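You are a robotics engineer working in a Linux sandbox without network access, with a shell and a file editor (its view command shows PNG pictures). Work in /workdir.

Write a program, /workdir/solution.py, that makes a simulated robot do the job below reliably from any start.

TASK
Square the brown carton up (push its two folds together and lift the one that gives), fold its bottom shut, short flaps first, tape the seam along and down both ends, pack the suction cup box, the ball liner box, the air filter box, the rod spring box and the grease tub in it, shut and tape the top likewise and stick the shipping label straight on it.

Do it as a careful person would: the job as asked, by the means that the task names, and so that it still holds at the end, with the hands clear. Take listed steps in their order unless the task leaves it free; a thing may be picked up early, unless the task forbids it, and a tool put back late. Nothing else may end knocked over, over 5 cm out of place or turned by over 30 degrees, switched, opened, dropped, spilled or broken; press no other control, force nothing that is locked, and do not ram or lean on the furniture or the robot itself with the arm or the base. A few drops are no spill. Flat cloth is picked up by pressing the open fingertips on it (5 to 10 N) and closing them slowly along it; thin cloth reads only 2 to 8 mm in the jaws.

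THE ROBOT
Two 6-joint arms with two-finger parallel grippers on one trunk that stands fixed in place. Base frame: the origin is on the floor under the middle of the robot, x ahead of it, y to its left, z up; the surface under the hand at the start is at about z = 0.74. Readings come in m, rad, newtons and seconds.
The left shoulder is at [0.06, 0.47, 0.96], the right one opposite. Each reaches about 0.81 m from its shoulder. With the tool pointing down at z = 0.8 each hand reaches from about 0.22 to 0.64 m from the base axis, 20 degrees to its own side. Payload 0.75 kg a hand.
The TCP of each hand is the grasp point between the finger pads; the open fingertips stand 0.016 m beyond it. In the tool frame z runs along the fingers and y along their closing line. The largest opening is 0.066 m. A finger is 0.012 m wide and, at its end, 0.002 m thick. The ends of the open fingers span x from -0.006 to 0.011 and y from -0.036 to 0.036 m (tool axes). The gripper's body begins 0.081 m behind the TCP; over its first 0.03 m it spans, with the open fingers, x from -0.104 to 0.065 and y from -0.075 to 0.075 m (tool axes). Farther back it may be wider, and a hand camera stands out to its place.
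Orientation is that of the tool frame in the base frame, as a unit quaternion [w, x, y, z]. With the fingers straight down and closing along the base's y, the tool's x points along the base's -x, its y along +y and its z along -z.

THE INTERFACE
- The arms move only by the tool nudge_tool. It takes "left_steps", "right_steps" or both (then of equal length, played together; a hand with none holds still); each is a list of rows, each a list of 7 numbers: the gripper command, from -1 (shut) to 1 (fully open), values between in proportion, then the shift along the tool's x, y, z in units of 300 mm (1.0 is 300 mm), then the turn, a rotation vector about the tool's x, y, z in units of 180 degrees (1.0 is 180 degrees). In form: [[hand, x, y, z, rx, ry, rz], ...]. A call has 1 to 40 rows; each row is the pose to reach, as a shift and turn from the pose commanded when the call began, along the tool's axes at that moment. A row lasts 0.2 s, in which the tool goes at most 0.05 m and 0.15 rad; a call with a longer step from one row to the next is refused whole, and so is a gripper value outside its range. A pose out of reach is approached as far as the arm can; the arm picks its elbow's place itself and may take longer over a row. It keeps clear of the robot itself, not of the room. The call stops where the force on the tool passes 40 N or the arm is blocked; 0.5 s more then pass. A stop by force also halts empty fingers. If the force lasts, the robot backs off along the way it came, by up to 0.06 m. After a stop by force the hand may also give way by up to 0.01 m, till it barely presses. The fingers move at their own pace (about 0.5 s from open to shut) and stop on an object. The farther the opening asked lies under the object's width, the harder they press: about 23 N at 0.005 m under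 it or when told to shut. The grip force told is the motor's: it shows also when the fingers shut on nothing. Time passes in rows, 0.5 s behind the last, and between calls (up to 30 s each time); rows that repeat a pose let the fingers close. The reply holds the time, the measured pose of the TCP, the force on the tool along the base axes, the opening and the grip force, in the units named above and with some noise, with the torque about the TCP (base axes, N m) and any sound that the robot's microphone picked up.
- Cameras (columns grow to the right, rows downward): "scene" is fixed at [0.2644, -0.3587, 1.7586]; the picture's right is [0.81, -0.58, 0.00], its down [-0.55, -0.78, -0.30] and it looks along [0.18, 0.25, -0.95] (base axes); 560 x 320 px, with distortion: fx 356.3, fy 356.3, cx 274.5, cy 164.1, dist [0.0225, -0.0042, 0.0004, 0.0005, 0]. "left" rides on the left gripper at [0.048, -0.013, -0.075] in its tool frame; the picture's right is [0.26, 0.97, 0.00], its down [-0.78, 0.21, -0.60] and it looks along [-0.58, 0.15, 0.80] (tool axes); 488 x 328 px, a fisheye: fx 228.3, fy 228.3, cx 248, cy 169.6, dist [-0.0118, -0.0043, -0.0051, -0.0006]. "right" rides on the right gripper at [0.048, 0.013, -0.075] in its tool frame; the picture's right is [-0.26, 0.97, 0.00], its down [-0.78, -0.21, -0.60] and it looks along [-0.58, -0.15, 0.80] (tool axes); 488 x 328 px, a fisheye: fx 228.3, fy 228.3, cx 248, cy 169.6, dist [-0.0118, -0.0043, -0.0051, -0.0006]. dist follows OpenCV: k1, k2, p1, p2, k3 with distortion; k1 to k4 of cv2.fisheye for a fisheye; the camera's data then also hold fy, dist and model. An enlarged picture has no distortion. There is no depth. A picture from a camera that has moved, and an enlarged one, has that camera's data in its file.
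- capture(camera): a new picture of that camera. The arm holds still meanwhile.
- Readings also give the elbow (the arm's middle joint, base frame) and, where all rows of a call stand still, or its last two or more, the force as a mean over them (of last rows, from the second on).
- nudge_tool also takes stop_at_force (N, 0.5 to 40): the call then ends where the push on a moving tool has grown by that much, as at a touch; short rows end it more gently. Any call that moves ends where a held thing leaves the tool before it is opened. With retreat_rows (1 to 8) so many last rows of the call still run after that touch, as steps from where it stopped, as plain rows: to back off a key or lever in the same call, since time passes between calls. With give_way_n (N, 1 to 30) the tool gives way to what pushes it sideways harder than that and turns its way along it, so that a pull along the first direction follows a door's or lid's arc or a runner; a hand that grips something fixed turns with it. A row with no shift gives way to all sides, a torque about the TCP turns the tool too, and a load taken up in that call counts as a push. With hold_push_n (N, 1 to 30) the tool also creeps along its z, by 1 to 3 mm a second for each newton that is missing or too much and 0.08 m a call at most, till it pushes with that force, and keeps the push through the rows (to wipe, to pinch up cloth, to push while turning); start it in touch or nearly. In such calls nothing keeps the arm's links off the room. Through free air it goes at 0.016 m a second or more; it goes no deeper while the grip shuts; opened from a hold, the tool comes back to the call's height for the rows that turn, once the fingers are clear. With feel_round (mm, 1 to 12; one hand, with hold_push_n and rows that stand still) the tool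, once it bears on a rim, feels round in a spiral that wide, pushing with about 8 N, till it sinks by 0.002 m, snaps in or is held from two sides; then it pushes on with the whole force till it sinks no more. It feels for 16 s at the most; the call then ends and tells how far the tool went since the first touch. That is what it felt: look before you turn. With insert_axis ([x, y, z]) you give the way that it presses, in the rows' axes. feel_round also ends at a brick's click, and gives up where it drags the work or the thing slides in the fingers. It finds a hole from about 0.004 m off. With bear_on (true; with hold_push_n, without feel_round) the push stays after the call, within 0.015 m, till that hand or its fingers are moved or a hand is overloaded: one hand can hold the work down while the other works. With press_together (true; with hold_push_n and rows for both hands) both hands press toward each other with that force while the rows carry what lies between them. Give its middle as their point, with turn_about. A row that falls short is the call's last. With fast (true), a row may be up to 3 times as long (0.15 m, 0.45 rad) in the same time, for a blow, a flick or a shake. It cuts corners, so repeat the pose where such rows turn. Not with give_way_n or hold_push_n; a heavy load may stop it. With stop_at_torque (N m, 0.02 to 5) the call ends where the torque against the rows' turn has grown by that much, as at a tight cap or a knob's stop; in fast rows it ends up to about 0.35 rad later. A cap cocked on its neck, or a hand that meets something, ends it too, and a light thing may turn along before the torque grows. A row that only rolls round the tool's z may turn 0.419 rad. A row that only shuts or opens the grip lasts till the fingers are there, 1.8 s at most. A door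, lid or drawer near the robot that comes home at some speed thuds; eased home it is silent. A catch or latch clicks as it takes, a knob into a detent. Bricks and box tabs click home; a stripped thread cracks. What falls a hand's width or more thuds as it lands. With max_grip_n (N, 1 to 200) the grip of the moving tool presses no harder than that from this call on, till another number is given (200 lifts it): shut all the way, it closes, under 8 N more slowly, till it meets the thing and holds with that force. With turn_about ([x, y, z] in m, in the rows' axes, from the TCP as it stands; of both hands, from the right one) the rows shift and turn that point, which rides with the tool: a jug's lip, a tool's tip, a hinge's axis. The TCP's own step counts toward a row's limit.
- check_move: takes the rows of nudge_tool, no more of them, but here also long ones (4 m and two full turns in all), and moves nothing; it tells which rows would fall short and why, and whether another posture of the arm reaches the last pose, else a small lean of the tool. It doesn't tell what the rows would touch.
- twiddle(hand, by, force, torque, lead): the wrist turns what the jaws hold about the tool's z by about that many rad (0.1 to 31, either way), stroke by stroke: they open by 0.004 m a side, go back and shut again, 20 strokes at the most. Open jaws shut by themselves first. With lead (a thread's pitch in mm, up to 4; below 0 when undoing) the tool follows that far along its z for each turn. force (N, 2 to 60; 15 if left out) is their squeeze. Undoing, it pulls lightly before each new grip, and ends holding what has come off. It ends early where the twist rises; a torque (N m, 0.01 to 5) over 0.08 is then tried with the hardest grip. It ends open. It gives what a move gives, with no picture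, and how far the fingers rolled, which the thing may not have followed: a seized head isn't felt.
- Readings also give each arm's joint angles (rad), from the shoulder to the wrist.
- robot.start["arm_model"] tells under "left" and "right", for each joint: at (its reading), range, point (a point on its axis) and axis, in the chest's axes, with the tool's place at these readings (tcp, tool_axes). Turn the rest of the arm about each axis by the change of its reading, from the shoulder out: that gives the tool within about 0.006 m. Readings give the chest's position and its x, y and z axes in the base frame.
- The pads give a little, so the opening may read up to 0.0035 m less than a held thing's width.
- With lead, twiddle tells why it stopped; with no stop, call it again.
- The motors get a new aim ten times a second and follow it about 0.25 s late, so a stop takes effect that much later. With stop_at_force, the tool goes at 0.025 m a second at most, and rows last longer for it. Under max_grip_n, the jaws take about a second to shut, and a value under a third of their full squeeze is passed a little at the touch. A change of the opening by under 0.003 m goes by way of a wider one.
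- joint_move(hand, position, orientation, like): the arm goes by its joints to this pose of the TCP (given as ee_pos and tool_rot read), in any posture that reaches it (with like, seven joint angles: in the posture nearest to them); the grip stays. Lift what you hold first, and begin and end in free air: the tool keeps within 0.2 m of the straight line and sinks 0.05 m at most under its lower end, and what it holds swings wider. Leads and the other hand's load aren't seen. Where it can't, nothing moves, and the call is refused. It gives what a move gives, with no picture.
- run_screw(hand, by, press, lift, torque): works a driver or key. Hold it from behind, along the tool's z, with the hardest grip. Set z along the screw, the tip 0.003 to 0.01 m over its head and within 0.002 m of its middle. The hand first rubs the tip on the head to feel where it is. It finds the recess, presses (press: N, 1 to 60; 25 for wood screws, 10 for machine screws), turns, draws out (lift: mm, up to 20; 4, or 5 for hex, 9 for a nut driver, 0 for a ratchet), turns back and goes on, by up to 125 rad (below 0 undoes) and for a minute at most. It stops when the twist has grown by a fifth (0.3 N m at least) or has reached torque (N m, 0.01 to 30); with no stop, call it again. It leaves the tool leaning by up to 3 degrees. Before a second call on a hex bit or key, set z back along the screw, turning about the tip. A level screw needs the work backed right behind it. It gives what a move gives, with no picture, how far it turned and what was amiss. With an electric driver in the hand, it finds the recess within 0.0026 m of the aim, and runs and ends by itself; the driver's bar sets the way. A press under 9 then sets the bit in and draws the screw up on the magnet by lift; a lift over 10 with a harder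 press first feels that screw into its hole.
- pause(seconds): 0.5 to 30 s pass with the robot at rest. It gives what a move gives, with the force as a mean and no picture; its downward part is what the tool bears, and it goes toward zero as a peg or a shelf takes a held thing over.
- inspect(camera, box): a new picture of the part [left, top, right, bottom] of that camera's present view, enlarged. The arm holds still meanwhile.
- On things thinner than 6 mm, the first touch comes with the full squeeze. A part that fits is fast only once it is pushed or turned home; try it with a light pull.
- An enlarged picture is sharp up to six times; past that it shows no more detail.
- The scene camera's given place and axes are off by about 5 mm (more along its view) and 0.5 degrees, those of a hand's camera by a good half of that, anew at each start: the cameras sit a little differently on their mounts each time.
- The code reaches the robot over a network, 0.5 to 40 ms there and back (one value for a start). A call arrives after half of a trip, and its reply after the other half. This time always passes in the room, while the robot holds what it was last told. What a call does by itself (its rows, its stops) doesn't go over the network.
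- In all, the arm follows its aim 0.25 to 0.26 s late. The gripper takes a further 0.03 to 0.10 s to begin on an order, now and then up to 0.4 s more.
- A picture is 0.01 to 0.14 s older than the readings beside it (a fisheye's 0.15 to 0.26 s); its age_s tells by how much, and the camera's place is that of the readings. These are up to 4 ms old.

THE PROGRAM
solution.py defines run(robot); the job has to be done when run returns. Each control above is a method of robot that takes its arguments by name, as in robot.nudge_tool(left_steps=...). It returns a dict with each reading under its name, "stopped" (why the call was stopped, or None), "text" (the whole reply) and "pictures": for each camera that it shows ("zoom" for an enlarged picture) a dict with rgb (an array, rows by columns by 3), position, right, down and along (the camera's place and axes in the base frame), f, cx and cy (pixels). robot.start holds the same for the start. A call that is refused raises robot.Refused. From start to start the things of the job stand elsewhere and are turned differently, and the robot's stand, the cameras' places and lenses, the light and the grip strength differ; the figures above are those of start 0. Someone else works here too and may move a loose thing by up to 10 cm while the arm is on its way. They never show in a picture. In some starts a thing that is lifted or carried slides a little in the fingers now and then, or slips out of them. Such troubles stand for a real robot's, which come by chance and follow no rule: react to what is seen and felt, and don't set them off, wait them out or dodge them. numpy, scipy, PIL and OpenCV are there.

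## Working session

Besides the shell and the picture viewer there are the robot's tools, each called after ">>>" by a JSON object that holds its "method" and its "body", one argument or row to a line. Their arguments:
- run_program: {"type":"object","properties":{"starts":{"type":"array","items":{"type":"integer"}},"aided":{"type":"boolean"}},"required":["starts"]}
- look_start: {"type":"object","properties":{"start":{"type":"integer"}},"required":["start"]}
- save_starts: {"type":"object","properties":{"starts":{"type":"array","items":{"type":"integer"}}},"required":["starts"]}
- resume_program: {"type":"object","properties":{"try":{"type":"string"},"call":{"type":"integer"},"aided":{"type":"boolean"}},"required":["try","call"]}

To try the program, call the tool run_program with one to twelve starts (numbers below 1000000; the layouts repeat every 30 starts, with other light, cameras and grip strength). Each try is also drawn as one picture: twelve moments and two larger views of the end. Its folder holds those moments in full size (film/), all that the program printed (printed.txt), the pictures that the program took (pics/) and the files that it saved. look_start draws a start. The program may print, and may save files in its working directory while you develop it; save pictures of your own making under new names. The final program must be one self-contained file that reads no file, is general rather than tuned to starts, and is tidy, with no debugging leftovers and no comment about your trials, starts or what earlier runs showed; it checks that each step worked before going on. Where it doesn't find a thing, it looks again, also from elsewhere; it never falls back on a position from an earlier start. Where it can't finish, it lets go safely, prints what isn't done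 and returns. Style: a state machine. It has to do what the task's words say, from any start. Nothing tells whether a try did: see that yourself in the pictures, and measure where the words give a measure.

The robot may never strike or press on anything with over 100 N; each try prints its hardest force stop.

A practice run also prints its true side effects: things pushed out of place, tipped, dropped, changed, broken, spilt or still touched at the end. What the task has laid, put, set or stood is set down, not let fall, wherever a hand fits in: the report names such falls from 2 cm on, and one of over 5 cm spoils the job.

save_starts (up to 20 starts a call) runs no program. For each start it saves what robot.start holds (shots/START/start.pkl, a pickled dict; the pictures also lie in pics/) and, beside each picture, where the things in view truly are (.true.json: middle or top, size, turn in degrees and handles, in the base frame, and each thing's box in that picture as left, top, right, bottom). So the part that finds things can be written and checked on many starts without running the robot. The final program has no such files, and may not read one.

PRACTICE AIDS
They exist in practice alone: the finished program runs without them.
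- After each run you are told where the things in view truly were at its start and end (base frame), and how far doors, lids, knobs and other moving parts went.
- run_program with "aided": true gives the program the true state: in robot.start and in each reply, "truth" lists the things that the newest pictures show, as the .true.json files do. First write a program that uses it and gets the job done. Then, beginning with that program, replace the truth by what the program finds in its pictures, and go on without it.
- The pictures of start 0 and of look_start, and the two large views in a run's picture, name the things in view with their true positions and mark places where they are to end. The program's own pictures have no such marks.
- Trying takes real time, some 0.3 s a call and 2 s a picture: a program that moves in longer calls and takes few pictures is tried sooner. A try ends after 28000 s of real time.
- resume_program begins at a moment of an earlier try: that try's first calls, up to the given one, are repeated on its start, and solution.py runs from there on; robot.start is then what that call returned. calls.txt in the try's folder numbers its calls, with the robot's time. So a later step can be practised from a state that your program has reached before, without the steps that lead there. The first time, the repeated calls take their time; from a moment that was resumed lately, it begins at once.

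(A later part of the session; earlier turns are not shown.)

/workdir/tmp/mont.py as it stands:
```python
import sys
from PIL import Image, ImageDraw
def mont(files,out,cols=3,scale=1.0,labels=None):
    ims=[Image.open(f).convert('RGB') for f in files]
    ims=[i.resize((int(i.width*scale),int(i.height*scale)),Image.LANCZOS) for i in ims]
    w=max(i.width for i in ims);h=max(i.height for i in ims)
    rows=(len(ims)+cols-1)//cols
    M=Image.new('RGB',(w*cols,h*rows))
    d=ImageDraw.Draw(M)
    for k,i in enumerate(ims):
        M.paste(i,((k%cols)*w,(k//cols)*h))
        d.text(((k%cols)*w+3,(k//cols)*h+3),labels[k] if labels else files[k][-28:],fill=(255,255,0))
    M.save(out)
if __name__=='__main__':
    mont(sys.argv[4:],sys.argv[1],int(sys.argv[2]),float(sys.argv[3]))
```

>>> {"method": "run_program", "body": {
  "starts": [0],
  "aided": true
}}

```text
start 0: the program ran to its end; ended at 4 s after 7 calls; force stops 0; side effects: none; picture: runs/004_start0/film.png
truly, at the start (base frame, m): brown carton middle [0.368, -0.184, 0.742], turned -77.0 degrees; suction cup box middle [0.286, 0.066, 0.76], turned 102.0 degrees; brown carton inside top [0.324, -0.194, 0.823], turned -77.0 degrees; ball liner box middle [0.487, 0.131, 0.755], turned -11.0 degrees; air filter box middle [0.465, 0.04, 0.76], turned 176.0 degrees; rod spring box middle [0.396, 0.134, 0.754], turned -55.0 degrees; grease tub middle [0.309, 0.17, 0.759], turned 70.0 degrees; shipping label middle [0.617, 0.084, 0.815], turned -76.0 degrees; brown carton left bottom flap middle [0.275, -0.169, 0.748], turned to 0.0 degrees (shut 90.0, open 0.0); brown carton left wall middle [0.36, -0.15, 0.748], turned to 2.0 degrees (shut 90.0, open 0.0); brown carton front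 bottom flap middle [0.279, -0.204, 0.742], turned to 0.0 degrees (shut 90.0, open 0.0); brown carton left top flap middle [0.446, -0.131, 0.748], turned to 0.0 degrees (shut 90.0, open 0.0); folded teal t-shirt middle [0.386, 0.36, 0.791], turned -90.0 degrees; folded teal t-shirt middle [0.387, 0.355, 0.771], turned -89.0 degrees; brown carton front top flap middle [0.457, -0.164, 0.742], turned to 0.0 degrees (shut 90.0, open 0.0); folded teal t-shirt middle [0.385, 0.362, 0.75], turned -91.0 degrees
truly, at the end (base frame, m): brown carton middle [0.368, -0.184, 0.742], turned -77.0 degrees; suction cup box middle [0.286, 0.066, 0.76], turned 102.0 degrees; brown carton inside top [0.324, -0.194, 0.823], turned -77.0 degrees; ball liner box middle [0.487, 0.131, 0.755], turned -11.0 degrees; air filter box middle [0.465, 0.04, 0.76], turned 176.0 degrees; rod spring box middle [0.396, 0.134, 0.754], turned -55.0 degrees; grease tub middle [0.309, 0.17, 0.759], turned 70.0 degrees; shipping label middle [0.617, 0.084, 0.815], turned -76.0 degrees; folded teal t-shirt middle [0.386, 0.36, 0.791], turned -90.0 degrees; brown carton back bottom flap middle [0.313, -0.36, 0.751], turned to 0.0 degrees (shut 90.0, open 0.0); folded teal t-shirt middle [0.387, 0.355, 0.771], turned -89.0 degrees; folded teal t-shirt middle [0.385, 0.362, 0.75], turned -91.0 degrees; brown carton back wall middle [0.403, -0.34, 0.751], turned to 178.0 degrees (shut 90.0, open 0.0); red tape gun middle [0.479, -0.513, 0.769], turned 25.0 degrees; brown carton front bottom flap middle [0.279, -0.204, 0.742], turned to 0.0 degrees (shut 90.0, open 0.0); brown carton back top flap middle [0.492, -0.32, 0.751], turned to 0.0 degrees (shut 90.0, open 0.0)
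truly, parts that move: brown carton left bottom flap turns from 90 (shut) to 0 (open) degrees: 0 at the start, 0 to 0 on the way, 0 at the end; brown carton left wall turns from 90 (shut) to 0 (open) degrees: 2 at the start, 2 to 2 on the way, 2 at the end; brown carton front bottom flap turns from 90 (shut) to 0 (open) degrees: 0 at the start, 0 to 0 on the way, 0 at the end; brown carton left top flap turns from 90 (shut) to 0 (open) degrees: 0 at the start, 0 to 0 on the way, 0 at the end; brown carton front top flap turns from 90 (shut) to 0 (open) degrees: 0 at the start, 0 to 0 on the way, 0 at the end; brown carton back bottom flap turns from 90 (shut) to 0 (open) degrees: 0 at the start, 0 to 0 on the way, 0 at the end; brown carton back wall turns from 90 (shut) to 0 (open) degrees: 178 at the start, 178 to 178 on the way, 178 at the end; brown carton back top flap turns from 90 (shut) to 0 (open) degrees: 0 at the start, 0 to 0 on the way, 0 at the end
: [0.386, 0.36, 0.791], 'size': [0.189, 0.229, 0.021], 'yaw': -90.0, 'tilt': 0, 'foot_top_z': [0.779, 0.804]}
{'name': 'brown carton back bottom flap', 'centre': [0.313, -0.36, 0.751], 'handles': [[0.29, -0.403, 0.751]], 'moves': 'turns', 'axis': [0.22, -0.98, 0.0], 'pivot': [0.353, -0.351, 0.751], 'now': 0.0, 'shut_open': [90.0, 0.0]}
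{'name': 'folded teal t-shirt', 'centre': [0.387, 0.355, 0.771], 'size': [0.189, 0.229, 0.021], 'yaw': -89.0, 'tilt': 0, 'foot_top_z': [0.758, 0.783]}
{'name': 'folded teal t-shirt', 'centre': [0.385, 0.362, 0.75], 'size': [0.189, 0.229, 0.021], 'yaw': -91.0, 'tilt': 0, 'foot_top_z': [0.74, 0.761]}
{'name': 'brown carton back wall', 'centre': [0.403, -0.34, 0.751], 'moves': 'turns', 'axis': [-0.98, -0.22, 0.0], 'pivot': [0.428, -0.452, 0.749], 'now': 178.0, 'shut_open': [90.0, 0.0]}
{'name': 'red tape gun', 'centre': [0.479, -0.513, 0.769], 'size': [0.307, 0.125, 0.058], 'yaw': 25.0, 'tilt': 0, 'foot_top_z': [0.74, 0.798], 'handles': [[0.401, -0.568, 0.769]]}
{'name': 'brown carton front bottom flap', 'centre': [0.279, -0.204, 0.742], 'handles': [[0.239, -0.174, 0.742]], 'moves': 'turns', 'axis': [-0.22, 0.98, 0.0], 'pivot': [0.319, -0.195, 0.742], 'now': 0.0, 'shut_open': [90.0, 0.0]}
{'name': 'brown carton back top flap', 'centre': [0.492, -0.32, 0.751], 'handles': [[0.523, -0.313, 0.751]], 'moves': 'turns', 'axis': [-0.22, 0.98, 0.0], 'pivot': [0.452, -0.329, 0.751], 'now': 0.0, 'shut_open': [90.0, 0.0]}
{'position': array([ 0.2644, -0.3587,  1.7586]), 'right': array([ 0.8137, -0.5812,  0.    ]), 'down': array([-0.5536, -0.7751, -0.3046]), 'along': array([ 0.177 ,  0.2479, -0.9525]), 'f': 568.7, 'cx': 98.8, 'cy': 229.0, 'age_s': 0.029, 'rgb': (318, 560, 3)}
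{'position': array([ 0.2644, -0.3587,  1.7586]), 'right': array([ 0.8137, -0.5812,  0.    ]), 'down': array([-0.5536, -0.7751, -0.3046]), 'along': array([ 0.177 ,  0.2479, -0.9525]), 'f': 1035.5, 'cx': -53.6, 'cy': -132.5, 'age_s': 0.025, 'rgb': (318, 560, 3)}
{'position': array([ 0.2644, -0.3587,  1.7586]), 'right': array([ 0.8137, -0.5812,  0.    ]), 'down': array([-0.5536, -0.7751, -0.3046]), 'along': array([ 0.177 ,  0.2479, -0.9525]), 'f': 1421.2, 'cx': 238.1, 'cy': 493.9, 'age_s': 0.022, 'rgb': (318, 560, 3)}
{'position': array([ 0.2644, -0.3587,  1.7586]), 'right': array([ 0.8137, -0.5812,  0.    ]), 'down': array([-0.5536, -0.7751, -0.3046]), 'along': array([ 0.177 ,  0.2479, -0.9525]), 'f': 669.9, 'cx': 222.9, 'cy': 26.5, 'age_s': 0.052, 'rgb': (318, 560, 3)}
```

```bash
cd /workdir; ls runs/004_start0 runs/004_start0/pics; head -c 2500 runs/004_start0/printed.txt; cat runs/004_start0/calls.txt; python3 tmp/mont.py tmp/a.png 2 1.5 runs/004_start0/pics/*zoom*.png
```

```text
runs/004_start0:
calls.txt
film
film.png
pics
printed.txt
solution.py

runs/004_start0/pics:
000_left.json
000_left.png
000_right.json
000_right.png
000_scene.json
000_scene.png
003_scene.json
003_scene.png
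004_zoom.json
004_zoom.png
005_zoom.json
005_zoom.png
006_zoom.json
006_zoom.png
007_zoom.json
007_zoom.png
['Refused', 'start']
{'name': 'brown carton', 'centre': [0.368, -0.184, 0.742], 'size': [0.23, 0.101, 0.004], 'yaw': -77.0, 'tilt': 0, 'foot_top_z': [0.74, 0.743]}
{'name': 'suction cup box', 'centre': [0.286, 0.066, 0.76], 'size': [0.055, 0.055, 0.04], 'yaw': 102.0, 'tilt': 0, 'foot_top_z': [0.74, 0.78]}
{'name': 'brown carton inside', 'top': [0.324, -0.194, 0.823], 'size': [0.218, 0.148], 'yaw': -77.0}
{'name': 'ball liner box', 'centre': [0.487, 0.131, 0.755], 'size': [0.04, 0.06, 0.03], 'yaw': -11.0, 'tilt': 0, 'foot_top_z': [0.74, 0.77]}
{'name': 'air filter box', 'centre': [0.465, 0.04, 0.76], 'size': [0.042, 0.062, 0.04], 'yaw': 176.0, 'tilt': 0, 'foot_top_z': [0.74, 0.78]}
{'name': 'rod spring box', 'centre': [0.396, 0.134, 0.754], 'size': [0.04, 0.062, 0.028], 'yaw': -55.0, 'tilt': 0, 'foot_top_z': [0.74, 0.768]}
{'name': 'grease tub', 'centre': [0.309, 0.17, 0.759], 'size': [0.051, 0.051, 0.038], 'yaw': 70.0, 'tilt': 0, 'foot_top_z': [0.74, 0.778]}
{'name': 'shipping label', 'centre': [0.617, 0.084, 0.815], 'size': [0.076, 0.114, 0.0], 'yaw': -76.0, 'tilt': 0, 'foot_top_z': [0.814, 0.816]}
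{'name': 'brown carton left bottom flap', 'centre': [0.275, -0.169, 0.748], 'handles': [[0.249, -0.201, 0.749]], 'moves': 'turns', 'axis': [0.22, -0.98, 0.03], 'pivot': [0.315, -0.16, 0.748], 'now': 0.0, 'shut_open': [90.0, 0.0]}
{'name': 'brown carton left wall', 'centre': [0.36, -0.15, 0.748], 'moves': 'turns', 'axis': [-0.98, -0.22, 0.0], 'pivot': [0.378, -0.228, 0.749], 'now': 2.0, 'shut_open': [90.0, 0.0]}
{'name': 'brown carton front bottom flap', 'centre': [0.279, -0.204, 0.742], 'handles': [[0.239, -0.174, 0.742]], 'moves': 'turns', 'axis': [-0.22, 0.98, 0.0], 'pivot': [0.319, -0.195, 0.742], 'now': 0.0, 'shut_open': [90.0, 0.0]}
{'name': 'brown carton left top flap', 'centre': [0.446, -0.131, 0.748], 'handles': [[0.477, -0.124, 0.748]], 'moves': 'turns', 'axis': [-0.22, 0.98, -0.03], 'pivot': [0.406, -0.14, 0.748], 'now': 0.0, 'shut_open': [90.0, 0.0]}
{'name': 'folded teal t-shirt', 'centre': [0.386, 0.36, 0.791], 'size': [0.189, 0.229, 0.021], 'yaw': -90.0, 'tilt': 0, 'foot_top_z': [0.779, 0.804]}
{'name': 'folded teal t-shirt', 'centre': [0.387, 0.355, 0.771], 'size': [0.189, 0.229, 0.021], 'yaw': -89.0, 'tilt': 0, 'foot_top_z': [0.758, 0.783]}
{'name': 'brown carton front top flap', 'centre': [0.457, -0.164, 0.742], 'handles': [[0.489, -0.157, 0.742]], 'moves': 'turns', 'axis': [0.22, -0.98, 0.0], 'pivot': [0.417, -0.173, 0.742], 'now': 0.0, 'shut_1 1.6 s joint_move
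2 3.4 s joint_move
3 3.4 s capture
4 3.5 s inspect
5 3.5 s inspect
6 3.5 s inspect
7 3.5 s inspect
```

View /workdir/tmp/a.png

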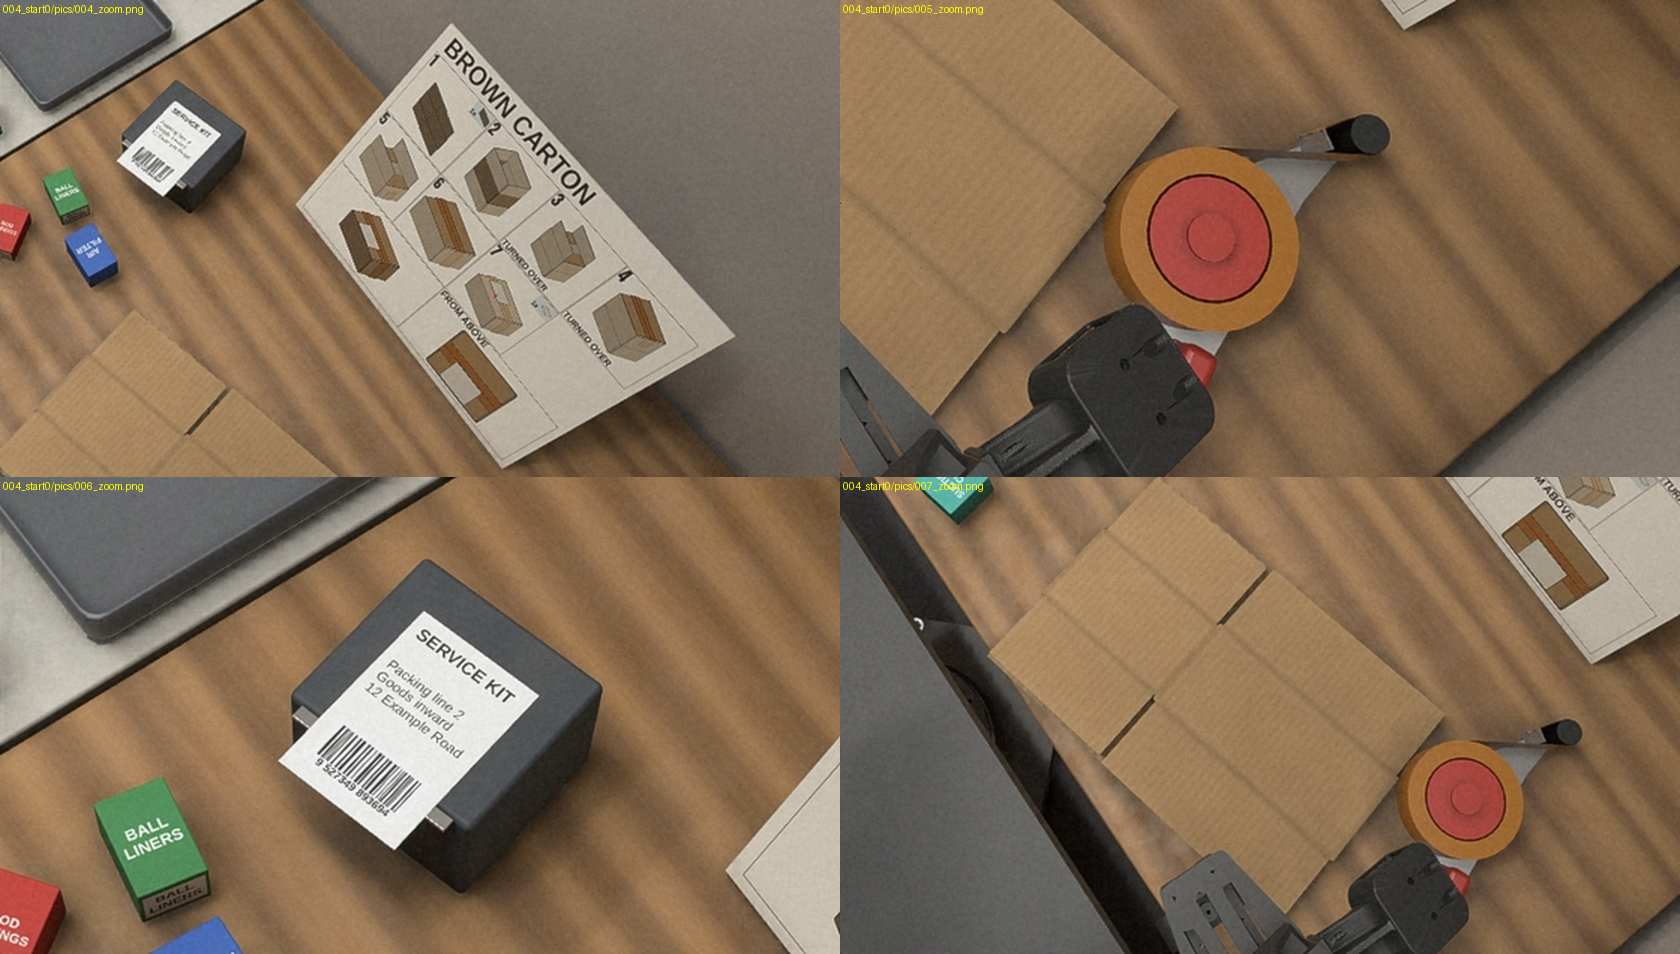

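View /workdir/runs/004_start0/film.png

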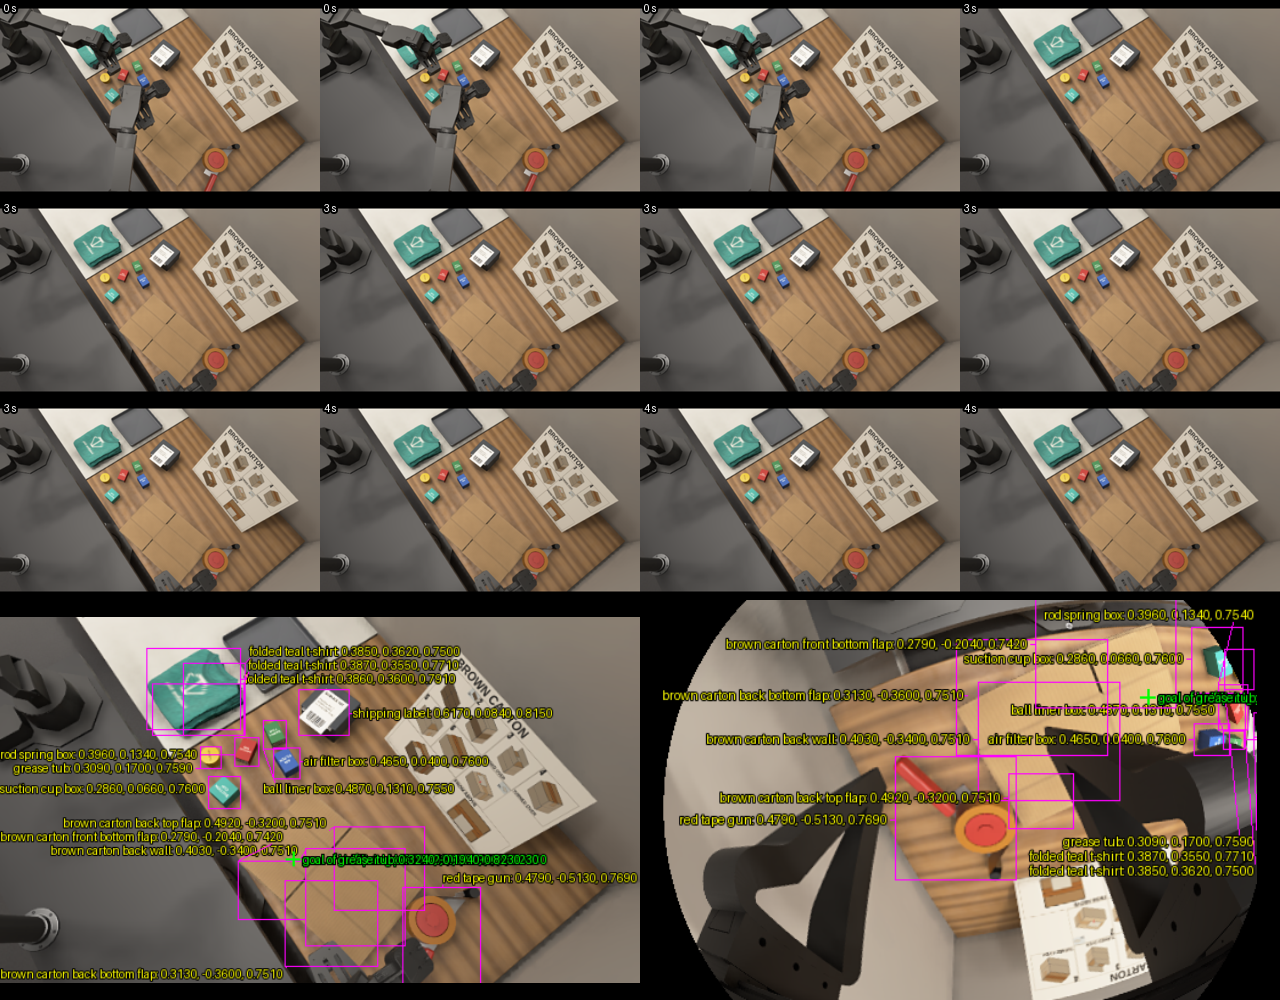

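```bash
cd /workdir; cat > solution.py <<'E'
import numpy as np, json
from PIL import Image
import cv2
def proj(c,p):
    d=np.array(p)-c['position']; 
    x,y,z=d@c['right'],d@c['down'],d@c['along']
    return c['cx']+c['f']*x/z, c['cy']+c['f']*y/z
def run(robot):
    r=robot.joint_move(hand='right',position=[0.15,-0.25,1.25],orientation=[0,0,1,0])
    r=robot.joint_move(hand='left',position=[0.25,0.45,1.1],orientation=[0,0,1,0])
    r=robot.capture(camera='scene')
    c=r['pictures']['scene']
    for box in ([340,10,440,70],[400,50,500,110],[440,90,555,150],[315,50,415,110],[360,100,460,160],[350,140,470,200]):
        r=robot.inspect(camera='scene',box=box)
    r=robot.inspect(camera='scene',box=[380,180,520,320])
E
```

```text
(no output)
```

>>> {"method": "run_program", "body": {
  "starts": [10]
}}

```text
start 10: the program crashed; ended at 0 s after 1 calls; force stops 0; side effects: none; picture: runs/005_start10/film.png
truly, at the start (base frame, m): suction cup box middle [0.354, 0.104, 0.76], turned -36.0 degrees; brown carton inside top [0.384, -0.107, 0.823], turned -93.0 degrees; ball liner box middle [0.363, 0.23, 0.755], turned -82.0 degrees; air filter box middle [0.46, 0.201, 0.76], turned -13.0 degrees; rod spring box middle [0.446, 0.106, 0.754], turned -164.0 degrees; grease tub middle [0.546, 0.118, 0.759], turned 150.0 degrees; shipping label middle [0.66, 0.182, 0.815], turned -94.0 degrees; brown carton left bottom flap middle [0.344, -0.07, 0.748], turned to 0.0 degrees (shut 90.0, open 0.0); brown carton front bottom flap middle [0.338, -0.104, 0.742], turned to 0.0 degrees (shut 90.0, open 0.0); brown carton left wall middle [0.431, -0.075, 0.748], turned to 2.0 degrees (shut 90.0, open 0.0); brown carton back bottom flap middle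 [0.328, -0.264, 0.751], turned to 0.0 degrees (shut 90.0, open 0.0); brown carton back wall middle [0.419, -0.269, 0.751], turned to 178.0 degrees (shut 90.0, open 0.0); brown carton left top flap middle [0.518, -0.08, 0.748], turned to 0.0 degrees (shut 90.0, open 0.0); brown carton front top flap middle [0.52, -0.115, 0.742], turned to 0.0 degrees (shut 90.0, open 0.0); brown carton back top flap middle [0.51, -0.275, 0.751], turned to 0.0 degrees (shut 90.0, open 0.0); folded teal t-shirt middle [0.436, 0.41, 0.791], turned -90.0 degrees
truly, at the end (base frame, m): suction cup box middle [0.354, 0.104, 0.76], turned -36.0 degrees; brown carton inside top [0.384, -0.107, 0.823], turned -93.0 degrees; ball liner box middle [0.363, 0.23, 0.755], turned -82.0 degrees; air filter box middle [0.46, 0.201, 0.76], turned -13.0 degrees; rod spring box middle [0.446, 0.106, 0.754], turned -164.0 degrees; grease tub middle [0.546, 0.118, 0.759], turned 150.0 degrees; shipping label middle [0.66, 0.182, 0.815], turned -94.0 degrees; brown carton left bottom flap middle [0.344, -0.07, 0.748], turned to 0.0 degrees (shut 90.0, open 0.0); brown carton front bottom flap middle [0.338, -0.104, 0.742], turned to 0.0 degrees (shut 90.0, open 0.0); brown carton left wall middle [0.431, -0.075, 0.748], turned to 2.0 degrees (shut 90.0, open 0.0); brown carton back bottom flap middle [0.328, -0.264, 0.751], turned to 0.0 degrees (shut 90.0, open 0.0); brown carton back wall middle [0.419, -0.269, 0.751], turned to 178.0 degrees (shut 90.0, open 0.0); brown carton left top flap middle [0.518, -0.08, 0.748], turned to 0.0 degrees (shut 90.0, open 0.0); brown carton front top flap middle [0.52, -0.115, 0.742], turned to 0.0 degrees (shut 90.0, open 0.0); brown carton back top flap middle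 [0.51, -0.275, 0.751], turned to 0.0 degrees (shut 90.0, open 0.0); folded teal t-shirt middle [0.436, 0.41, 0.791], turned -90.0 degrees
truly, parts that move: brown carton left bottom flap turns from 90 (shut) to 0 (open) degrees: 0 at the start, 0 to 0 on the way, 0 at the end; brown carton front bottom flap turns from 90 (shut) to 0 (open) degrees: 0 at the start, 0 to 0 on the way, 0 at the end; brown carton left wall turns from 90 (shut) to 0 (open) degrees: 2 at the start, 2 to 2 on the way, 2 at the end; brown carton back bottom flap turns from 90 (shut) to 0 (open) degrees: 0 at the start, 0 to 0 on the way, 0 at the end; brown carton back wall turns from 90 (shut) to 0 (open) degrees: 178 at the start, 178 to 178 on the way, 178 at the end; brown carton left top flap turns from 90 (shut) to 0 (open) degrees: 0 at the start, 0 to 0 on the way, 0 at the end; brown carton front top flap turns from 90 (shut) to 0 (open) degrees: 0 at the start, 0 to 0 on the way, 0 at the end; brown carton back top flap turns from 90 (shut) to 0 (open) degrees: 0 at the start, 0 to 0 on the way, 0 at the end
Traceback (most recent call last):
  File "solution.py", line 9, in run
    r=robot.joint_move(hand='right',position=[0.15,-0.25,1.25],orientation=[0,0,1,0])
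Refused: it found no way there; nothing moved
```

```bash
cd /workdir; sed -i 's/position=\[0.15,-0.25,1.25\]/position=[0.2,-0.15,1.1]/' solution.py; echo
```

```text
(no output)
```

>>> {"method": "run_program", "body": {
  "starts": [10],
  "aided": true
}}

```text
start 10: the program ran to its end; ended at 3 s after 10 calls; force stops 0; side effects: none; picture: runs/006_start10/film.png
truly, at the start (base frame, m): suction cup box middle [0.354, 0.104, 0.76], turned -36.0 degrees; brown carton inside top [0.384, -0.107, 0.823], turned -93.0 degrees; ball liner box middle [0.363, 0.23, 0.755], turned -82.0 degrees; air filter box middle [0.46, 0.201, 0.76], turned -13.0 degrees; rod spring box middle [0.446, 0.106, 0.754], turned -164.0 degrees; grease tub middle [0.546, 0.118, 0.759], turned 150.0 degrees; shipping label middle [0.66, 0.182, 0.815], turned -94.0 degrees; brown carton left bottom flap middle [0.344, -0.07, 0.748], turned to 0.0 degrees (shut 90.0, open 0.0); brown carton front bottom flap middle [0.338, -0.104, 0.742], turned to 0.0 degrees (shut 90.0, open 0.0); brown carton left wall middle [0.431, -0.075, 0.748], turned to 2.0 degrees (shut 90.0, open 0.0); brown carton back bottom flap middle [0.328, -0.264, 0.751], turned to 0.0 degrees (shut 90.0, open 0.0); brown carton back wall middle [0.419, -0.269, 0.751], turned to 178.0 degrees (shut 90.0, open 0.0); brown carton left top flap middle [0.518, -0.08, 0.748], turned to 0.0 degrees (shut 90.0, open 0.0); brown carton front top flap middle [0.52, -0.115, 0.742], turned to 0.0 degrees (shut 90.0, open 0.0); brown carton back top flap middle [0.51, -0.275, 0.751], turned to 0.0 degrees (shut 90.0, open 0.0); folded teal t-shirt middle [0.436, 0.41, 0.791], turned -90.0 degrees
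truly, at the end (base frame, m): suction cup box middle [0.354, 0.104, 0.76], turned -36.0 degrees; brown carton inside top [0.384, -0.107, 0.823], turned -93.0 degrees; ball liner box middle [0.363, 0.23, 0.755], turned -82.0 degrees; air filter box middle [0.46, 0.201, 0.76], turned -13.0 degrees; rod spring box middle [0.446, 0.106, 0.754], turned -164.0 degrees; grease tub middle [0.546, 0.118, 0.759], turned 150.0 degrees; shipping label middle [0.66, 0.182, 0.815], turned -94.0 degrees; folded teal t-shirt middle [0.436, 0.41, 0.791], turned -90.0 degrees; folded teal t-shirt middle [0.437, 0.405, 0.771], turned -89.0 degrees; brown carton front bottom flap middle [0.338, -0.104, 0.742], turned to 0.0 degrees (shut 90.0, open 0.0); brown carton left bottom flap middle [0.344, -0.07, 0.748], turned to 0.0 degrees (shut 90.0, open 0.0); brown carton back bottom flap middle [0.328, -0.264, 0.751], turned to 0.0 degrees (shut 90.0, open 0.0); folded teal t-shirt middle [0.435, 0.412, 0.75], turned -91.0 degrees; brown carton left wall middle [0.431, -0.075, 0.748], turned to 2.0 degrees (shut 90.0, open 0.0); brown carton back wall middle [0.419, -0.269, 0.751], turned to 178.0 degrees (shut 90.0, open 0.0)
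truly, parts that move: brown carton left bottom flap turns from 90 (shut) to 0 (open) degrees: 0 at the start, 0 to 0 on the way, 0 at the end; brown carton front bottom flap turns from 90 (shut) to 0 (open) degrees: 0 at the start, 0 to 0 on the way, 0 at the end; brown carton left wall turns from 90 (shut) to 0 (open) degrees: 2 at the start, 2 to 2 on the way, 2 at the end; brown carton back bottom flap turns from 90 (shut) to 0 (open) degrees: 0 at the start, 0 to 0 on the way, 0 at the end; brown carton back wall turns from 90 (shut) to 0 (open) degrees: 178 at the start, 178 to 178 on the way, 178 at the end; brown carton left top flap turns from 90 (shut) to 0 (open) degrees: 0 at the start, 0 to 0 on the way, 0 at the end; brown carton front top flap turns from 90 (shut) to 0 (open) degrees: 0 at the start, 0 to 0 on the way, 0 at the end; brown carton back top flap turns from 90 (shut) to 0 (open) degrees: 0 at the start, 0 to 0 on the way, 0 at the end
```

```bash
cd /workdir; python3 tmp/mont.py tmp/a.png 3 1.0 $(ls runs/006_start10/pics/*zoom*.png | head -6)
```

```text
(no output)
```

View /workdir/tmp/a.png

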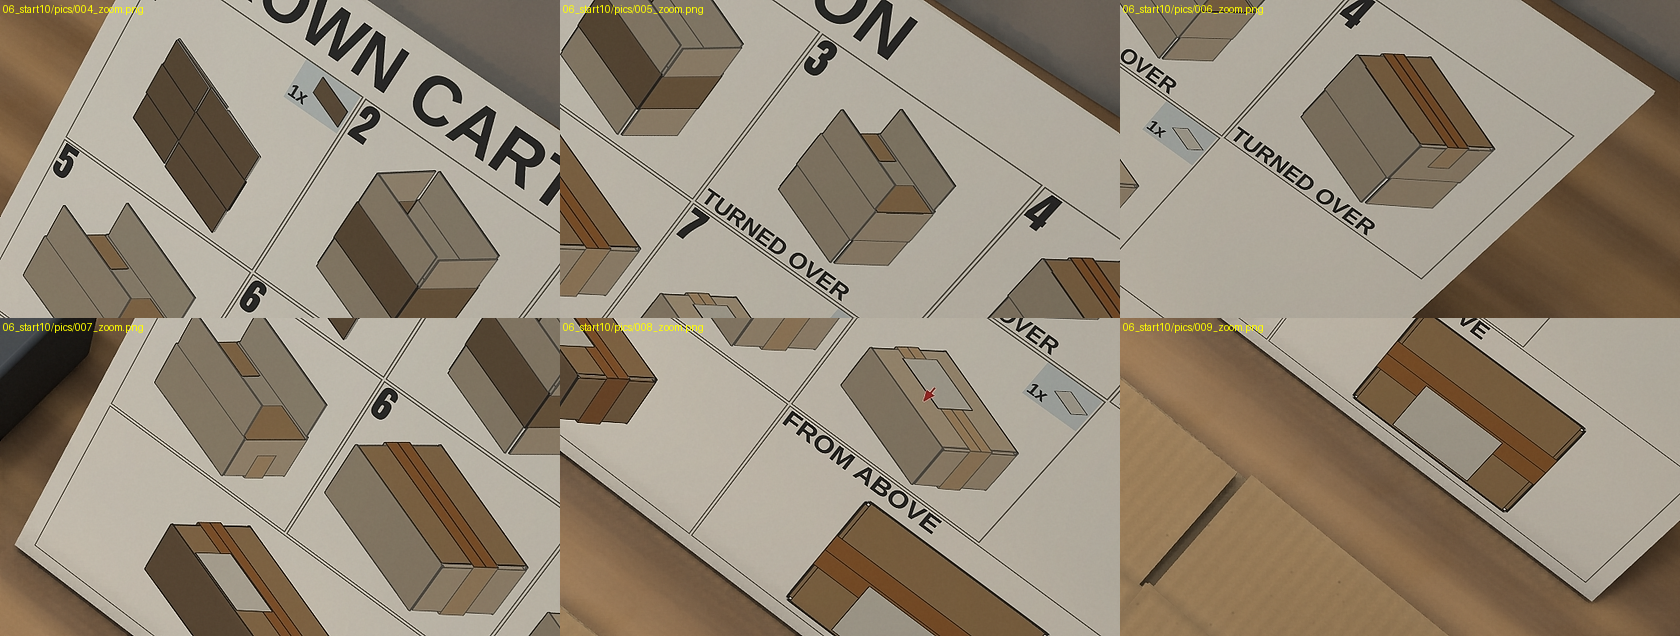

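```bash
cd /workdir; mkdir -p dev; cat > dev/base.py <<'E'
import math, json, time
import numpy as np, cv2
from scipy.spatial.transform import Rotation as Rot

np.set_printoptions(precision=4, suppress=True, linewidth=160)
UP = np.array([0., 0., 1.])
def V(*a): return np.array(a, float)
def unit(v): v = np.asarray(v, float); return v / np.linalg.norm(v)
def rot(axis, deg): return Rot.from_rotvec(unit(axis) * math.radians(deg)).as_matrix()
def rotz(deg): return rot(UP, deg)
def rvec(R): return Rot.from_matrix(R).as_rotvec()
def rmat(v): return Rot.from_rotvec(v).as_matrix()
def q2m(q): return Rot.from_quat([q[1], q[2], q[3], q[0]]).as_matrix()
def m2q(R):
    q = Rot.from_matrix(R).as_quat(); return [float(q[3]), float(q[0]), float(q[1]), float(q[2])]
def frame(z, y):
    z = unit(z); y = np.asarray(y, float); y = unit(y - z * (y @ z))
    return np.column_stack([np.cross(y, z), y, z])
DOWN = frame([0, 0, -1], [0, 1, 0])

class Kin:
    IDX = [0, 1, 3, 4, 5, 6]
    def __init__(s, m, chest):
        s.at = np.array(m['at'])[s.IDX]; s.rng = np.array(m['range'])[s.IDX]
        s.pt = np.array(m['point'])[s.IDX] + chest; s.ax = np.array([unit(a) for a in np.array(m['axis'])[s.IDX]])
        s.tcp = np.array(m['tcp']) + chest
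        s.R0 = Rot.from_matrix(np.array(m['tool_axes']).T).as_matrix()
    def chain(s, q):
        R = np.eye(3); t = np.zeros(3); pts = []; axs = []
        for i in range(6):
            pts.append(R @ s.pt[i] + t); axs.append(R @ s.ax[i])
            Ri = rmat(s.ax[i] * (q[i] - s.at[i]))
            t = t + R @ (s.pt[i] - Ri @ s.pt[i]); R = R @ Ri
        return R @ s.tcp + t, R @ s.R0, np.array(pts), np.array(axs)
    def fk(s, q): return s.chain(q)[:2]
    def jac(s, q):
        p, R, pts, axs = s.chain(q)
        return p, R, np.vstack([np.cross(axs, p - pts).T, axs.T])
    def ik(s, p, R, q0, it=60):
        q = np.array(q0, float)
        for _ in range(it):
            pp, RR, J = s.jac(q)
            e = np.r_[p - pp, 0.2 * rvec(R @ RR.T)]
            if np.linalg.norm(e) < 1e-5: break
            J[3:] *= 0.2
            dq = J.T @ np.linalg.solve(J @ J.T + 1e-5 * np.eye(6), e)
            q = np.clip(q + dq * min(1, 0.4 / max(1e-9, np.abs(dq).max())), s.rng[:, 0], s.rng[:, 1])
        pp, RR = s.fk(q)
        return q, float(np.linalg.norm(np.r_[p - pp, 0.2 * rvec(R @ RR.T)]))

def project(c, P):
    d = np.asarray(P, float) - c['position']
    x, y, z = d @ c['right'], d @ c['down'], d @ c['along']
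    k = c.get('dist'); 
    if c.get('model') == 'fisheye':
        r = np.hypot(x, y) + 1e-12; t = np.arctan2(r, z); t2 = t * t
        g = t * (1 + t2 * (k[0] + t2 * (k[1] + t2 * (k[2] + t2 * k[3])))) / r
        x, y = x * g, y * g
    else:
        x, y = x / z, y / z
        if k is not None:
            r2 = x * x + y * y; g = 1 + r2 * (k[0] + r2 * (k[1] + r2 * k[4]))
            x, y = x * g + 2 * k[2] * x * y + k[3] * (r2 + 2 * x * x), y * g + k[2] * (r2 + 2 * y * y) + 2 * k[3] * x * y
    return np.stack([c['cx'] + c['f'] * x, c['cy'] + c.get('fy', c['f']) * y], -1)

def rays(c, uv):
    uv = np.asarray(uv, float)
    x, y = (uv[..., 0] - c['cx']) / c['f'], (uv[..., 1] - c['cy']) / c.get('fy', c['f'])
    k = c.get('dist'); z = np.ones_like(x)
    if c.get('model') == 'fisheye':
        r = np.hypot(x, y) + 1e-12; t = r.copy()
        for _ in range(8):
            t2 = t * t; t = r / (1 + t2 * (k[0] + t2 * (k[1] + t2 * (k[2] + t2 * k[3]))))
        x, y, z = x / r * np.sin(t), y / r * np.sin(t), np.cos(t)
    elif k is not None:
        x0, y0 = x, y
        for _ in range(6):
            r2 = x * x + y * y; g = 1 + r2 * (k[0] + r2 * (k[1] + r2 * k[4]))
            x, y = (x0 - 2 * k[2] * x * y - k[3] * (r2 + 2 * x * x)) / g, (y0 - k[2] * (r2 + 2 * y * y) - 2 * k[3] * x * y) / g
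    d = x[..., None] * c['right'] + y[..., None] * c['down'] + z[..., None] * c['along']
    return d / np.linalg.norm(d, axis=-1, keepdims=True)

def on_plane(c, uv, z):
    d = rays(c, uv)
    return c['position'] + d * ((z - c['position'][2]) / d[..., 2])[..., None]
E
cat > dev/mk.sh <<'E'
#!/bin/bash
cd /workdir; cat "$@" > solution.py; python3 -m py_compile solution.py && echo built
E
chmod +x dev/mk.sh
cat > dev/e1.py <<'E'
import os
def run(robot):
    print(os.getcwd(), os.listdir('.'))
    r=robot.joint_move(hand='right',position=[0.45,-0.52,0.93],orientation=m2q(DOWN))
    print(r['text'])
    r=robot.capture(camera='right')
    r=robot.check_move(right_steps=[[1,0,0,0.1,0,0,0],[1,0,0,-3,0,0,0]])
    print(r)
    t=time.time()
    r=robot.nudge_tool(right_steps=[[1,0,0,0.1,0,0,0],[1,0,0,0.1,0,0,0]])
    print(time.time()-t, r['text'], list(r.keys()), list(r['pictures'].keys()))
    r=robot.pause(seconds=1); print(r['text'])
    for p,R in ([[0.42,-0.50,0.88],DOWN],[[0.53,-0.50,0.86],DOWN],[[0.53,-0.42,0.85],frame([0,-0.7,-0.7],[-1,0,0])],[[0.55,-0.52,0.86],frame([0,0.5,-0.8],[1,0,0])]):
        try:
            r=robot.joint_move(hand='right',position=p,orientation=m2q(R))
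            print(p,r['right_ee_pos'],np.degrees(rvec(q2m(r['right_tool_rot'])@R.T)),r['right_joint angles'])
            r=robot.capture(camera='right')
        except robot.Refused as e: print(e)
E
dev/mk.sh dev/base.py dev/e1.py
```

```text
built
```

>>> {"method": "run_program", "body": {
  "starts": [0],
  "aided": true
}}

```text
start 0: the program ran to its end; ended at 10 s after 13 calls; force stops 0; side effects: none; picture: runs/007_start0/film.png
truly, at the start (base frame, m): brown carton middle [0.368, -0.184, 0.742], turned -77.0 degrees; suction cup box middle [0.286, 0.066, 0.76], turned 102.0 degrees; brown carton inside top [0.324, -0.194, 0.823], turned -77.0 degrees; ball liner box middle [0.487, 0.131, 0.755], turned -11.0 degrees; air filter box middle [0.465, 0.04, 0.76], turned 176.0 degrees; rod spring box middle [0.396, 0.134, 0.754], turned -55.0 degrees; grease tub middle [0.309, 0.17, 0.759], turned 70.0 degrees; shipping label middle [0.617, 0.084, 0.815], turned -76.0 degrees; brown carton left bottom flap middle [0.275, -0.169, 0.748], turned to 0.0 degrees (shut 90.0, open 0.0); brown carton left wall middle [0.36, -0.15, 0.748], turned to 2.0 degrees (shut 90.0, open 0.0); brown carton front bottom flap middle [0.279, -0.204, 0.742], turned to 0.0 degrees (shut 90.0, open 0.0); brown carton left top flap middle [0.446, -0.131, 0.748], turned to 0.0 degrees (shut 90.0, open 0.0); folded teal t-shirt middle [0.386, 0.36, 0.791], turned -90.0 degrees; folded teal t-shirt middle [0.387, 0.355, 0.771], turned -89.0 degrees; brown carton front top flap middle [0.457, -0.164, 0.742], turned to 0.0 degrees (shut 90.0, open 0.0); folded teal t-shirt middle [0.385, 0.362, 0.75], turned -91.0 degrees
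truly, at the end (base frame, m): brown carton middle [0.368, -0.184, 0.742], turned -77.0 degrees; suction cup box middle [0.286, 0.066, 0.76], turned 102.0 degrees; brown carton inside top [0.324, -0.194, 0.823], turned -77.0 degrees; ball liner box middle [0.487, 0.131, 0.755], turned -11.0 degrees; air filter box middle [0.465, 0.04, 0.76], turned 176.0 degrees; rod spring box middle [0.396, 0.134, 0.754], turned -55.0 degrees; grease tub middle [0.309, 0.17, 0.759], turned 70.0 degrees; shipping label middle [0.617, 0.084, 0.815], turned -76.0 degrees; red tape gun middle [0.489, -0.523, 0.769], turned 15.0 degrees; brown carton right top flap middle [0.496, -0.355, 0.745], turned to -0.0 degrees (shut 90.0, open 0.0); brown carton right wall middle [0.41, -0.375, 0.745], turned to 2.0 degrees (shut 90.0, open 0.0); brown carton back top flap middle [0.492, -0.32, 0.751], turned to 0.0 degrees (shut 90.0, open 0.0); brown carton back wall middle [0.403, -0.34, 0.751], turned to 178.0 degrees (shut 90.0, open 0.0); brown carton right bottom flap middle [0.325, -0.393, 0.745], turned to -0.0 degrees (shut 90.0, open 0.0); brown carton back bottom flap middle [0.313, -0.36, 0.751], turned to 0.0 degrees (shut 90.0, open 0.0); brown carton left wall middle [0.36, -0.15, 0.748], turned to 2.0 degrees (shut 90.0, open 0.0)
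truly, parts that move: brown carton left bottom flap turns from 90 (shut) to 0 (open) degrees: 0 at the start, 0 to 0 on the way, 0 at the end; brown carton left wall turns from 90 (shut) to 0 (open) degrees: 2 at the start, 2 to 2 on the way, 2 at the end; brown carton front bottom flap turns from 90 (shut) to 0 (open) degrees: 0 at the start, 0 to 0 on the way, 0 at the end; brown carton left top flap turns from 90 (shut) to 0 (open) degrees: 0 at the start, 0 to 0 on the way, 0 at the end; brown carton front top flap turns from 90 (shut) to 0 (open) degrees: 0 at the start, 0 to 0 on the way, 0 at the end; brown carton back wall turns from 90 (shut) to 0 (open) degrees: 178 at the start, 178 to 178 on the way, 178 at the end; brown carton back top flap turns from 90 (shut) to 0 (open) degrees: 0 at the start, 0 to 0 on the way, 0 at the end; brown carton back bottom flap turns from 90 (shut) to 0 (open) degrees: 0 at the start, 0 to 0 on the way, 0 at the end
 'now': 0.0, 'shut_open': [90.0, 0.0]}], 'pictures': {}}
1.051732063293457 clock: 2.9
left_ee_pos: [0.3425, 0.0876, 0.9999]
left_tool_rot: [-0.007, 0.003, 1.0, 0.01]
left_force: [1.3, -2.2, 1.9]
left_torque: [0.07, 0.07, 0.01]
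left_grip_width: 0.0659
left_grasp_force: 0.0
left_joint angles: [0.935, 0.435, 0.0, 1.162, 0.0, 1.569, 0.929]
left_elbow: [0.1669, 0.3251, 1.2071]
right_ee_pos: [0.4494, -0.5189, 0.8975]
right_tool_rot: [-0.004, 0.0, 1.0, 0.001]
right_force: [1.2, 0.0, 2.4]
right_torque: [0.02, 0.07, -0.05]
right_grip_width: 0.0659
right_grasp_force: 0.0
right_joint angles: [-0.126, 0.239, 0.0, 1.819, 0.0, 1.094, -0.126]
right_elbow: [0.188, -0.4859, 1.2371]
right joints allow a turn about the tool's z of: [3.142, -2.793]
chest position: [-0.0001, 0.0001, 0.96]
chest axes: [[1.0, 0.0, 0.0], [0.0, 1.0, 0.0], [0.0, 0.0, 1.0]] ['stopped', 'text', 'clock', 'left_ee_pos', 'left_tool_rot', 'left_force', 'left_torque', 'left_grip_width', 'left_grasp_force', 'left_joint angles', 'left_elbow', 'right_ee_pos', 'right_tool_rot', 'right_force', 'right_torque', 'right_grip_width', 'right_grasp_force', 'right_joint angles', 'right_elbow', "right joints allow a turn about the tool's z of", 'chest position', 'chest axes', 'truth', 'pictures'] []
clock: 4.4
left_ee_pos: [0.3425, 0.0877, 0.9998]
left_tool_rot: [-0.007, 0.003, 1.0, 0.01]
left_force: [1.8, -2.3, 1.6]
left_mean force: [2.07, -2.63, 1.24]
left_torque: [0.07, 0.02, 0.03]
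left_grip_width: 0.0659
left_grasp_force: 0.1
left_joint angles: [0.935, 0.435, 0.0, 1.162, 0.0, 1.569, 0.929]
left_elbow: [0.1669, 0.3251, 1.2071]
right_ee_pos: [0.4492, -0.519, 0.8972]
right_tool_rot: [-0.004, 0.0, 1.0, 0.001]
right_force: [0.6, -0.3, 2.5]
right_mean force: [0.59, 0.39, 2.2]
right_torque: [-0.04, 0.06, -0.06]
right_grip_width: 0.0659
right_grasp_force: 0.0
right_joint angles: [-0.126, 0.239, 0.0, 1.819, 0.0, 1.094, -0.126]
right_elbow: [0.188, -0.4859, 1.2371]
chest position: [-0.0001, 0.0001, 0.96]
chest axes: [[1.0, 0.0, 0.0], [0.0, 1.0, 0.0], [0.0, 0.0, 1.0]]
[0.42, -0.5, 0.88] [0.4178, -0.5013, 0.8712] [0.1146 1.6042 0.1146] [-0.087, 0.202, 0.0, 1.976, 0.0, 0.991, -0.091]
[0.53, -0.5, 0.86] [0.5234, -0.5022, 0.8524] [0.1146 1.375  0.    ] [-0.07, 0.527, 0.0, 1.52, 0.0, 1.119, -0.07]
[0.53, -0.42, 0.85] [0.5248, -0.421, 0.8418] [ 0.1031  1.017  -0.509 ] [0.386, 0.752, 0.0, 1.361, -0.71, 1.447, -0.939]
[0.55, -0.52, 0.86] [0.542, -0.5177, 0.8401] [0.4307 2.6591 0.4255] [-0.305, 0.738, 0.0, 1.293, 0.534, 1.377, 1.093]
```

```bash
cd /workdir; head -c 200 runs/007_start0/printed.txt; grep -o "'text': '[^']*'" runs/007_start0/printed.txt | cut -c1-700;  grep -o "'text': \"[^\"]*\"" runs/007_start0/printed.txt | cut -c1-700; ls runs/007_start0/pics/*.png; python3 tmp/mont.py tmp/a.png 3 1.15 $(ls runs/007_start0/pics/0{02,07,09,11,13}_right.png)
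```

```text
/workdir/runs/007_start0 ['.link', 'solution.py', 'printed.txt', 'pics']
clock: 1.9
left_ee_pos: [0.3426, 0.0875, 0.9999]
left_tool_rot: [-0.007, 0.003, 1.0, 0.01]
left_force: [1.9, -2.7, 1.8]
left_to'text': 'right hand would fall short: row 2 (row 2: joint 5 at its end (1 is at the shoulder); short by 0.626 m and 0.0 rad; no clear posture reaches the last pose from here)'
runs/007_start0/pics/000_left.png
runs/007_start0/pics/000_right.png
runs/007_start0/pics/000_scene.png
runs/007_start0/pics/002_right.png
runs/007_start0/pics/008_right.png
runs/007_start0/pics/010_right.png
runs/007_start0/pics/012_right.png
runs/007_start0/pics/015_right.pngls: cannot access 'runs/007_start0/pics/007_right.png': No such file or directory
ls: cannot access 'runs/007_start0/pics/009_right.png': No such file or directory
ls: cannot access 'runs/007_start0/pics/011_right.png': No such file or directory
ls: cannot access 'runs/007_start0/pics/013_right.png': No such file or directory
```

View /workdir/tmp/a.png

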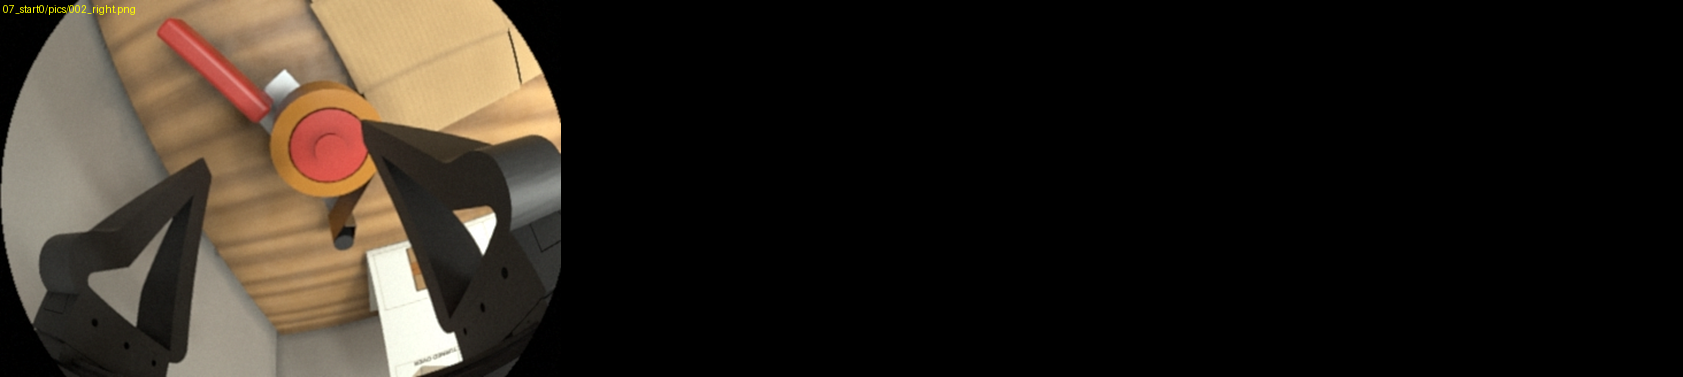

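```bash
cd /workdir; python3 tmp/mont.py tmp/a.png 2 1.5 $(ls runs/007_start0/pics/0{08,10,12,15}_right.png)
```

```text
(no output)
```

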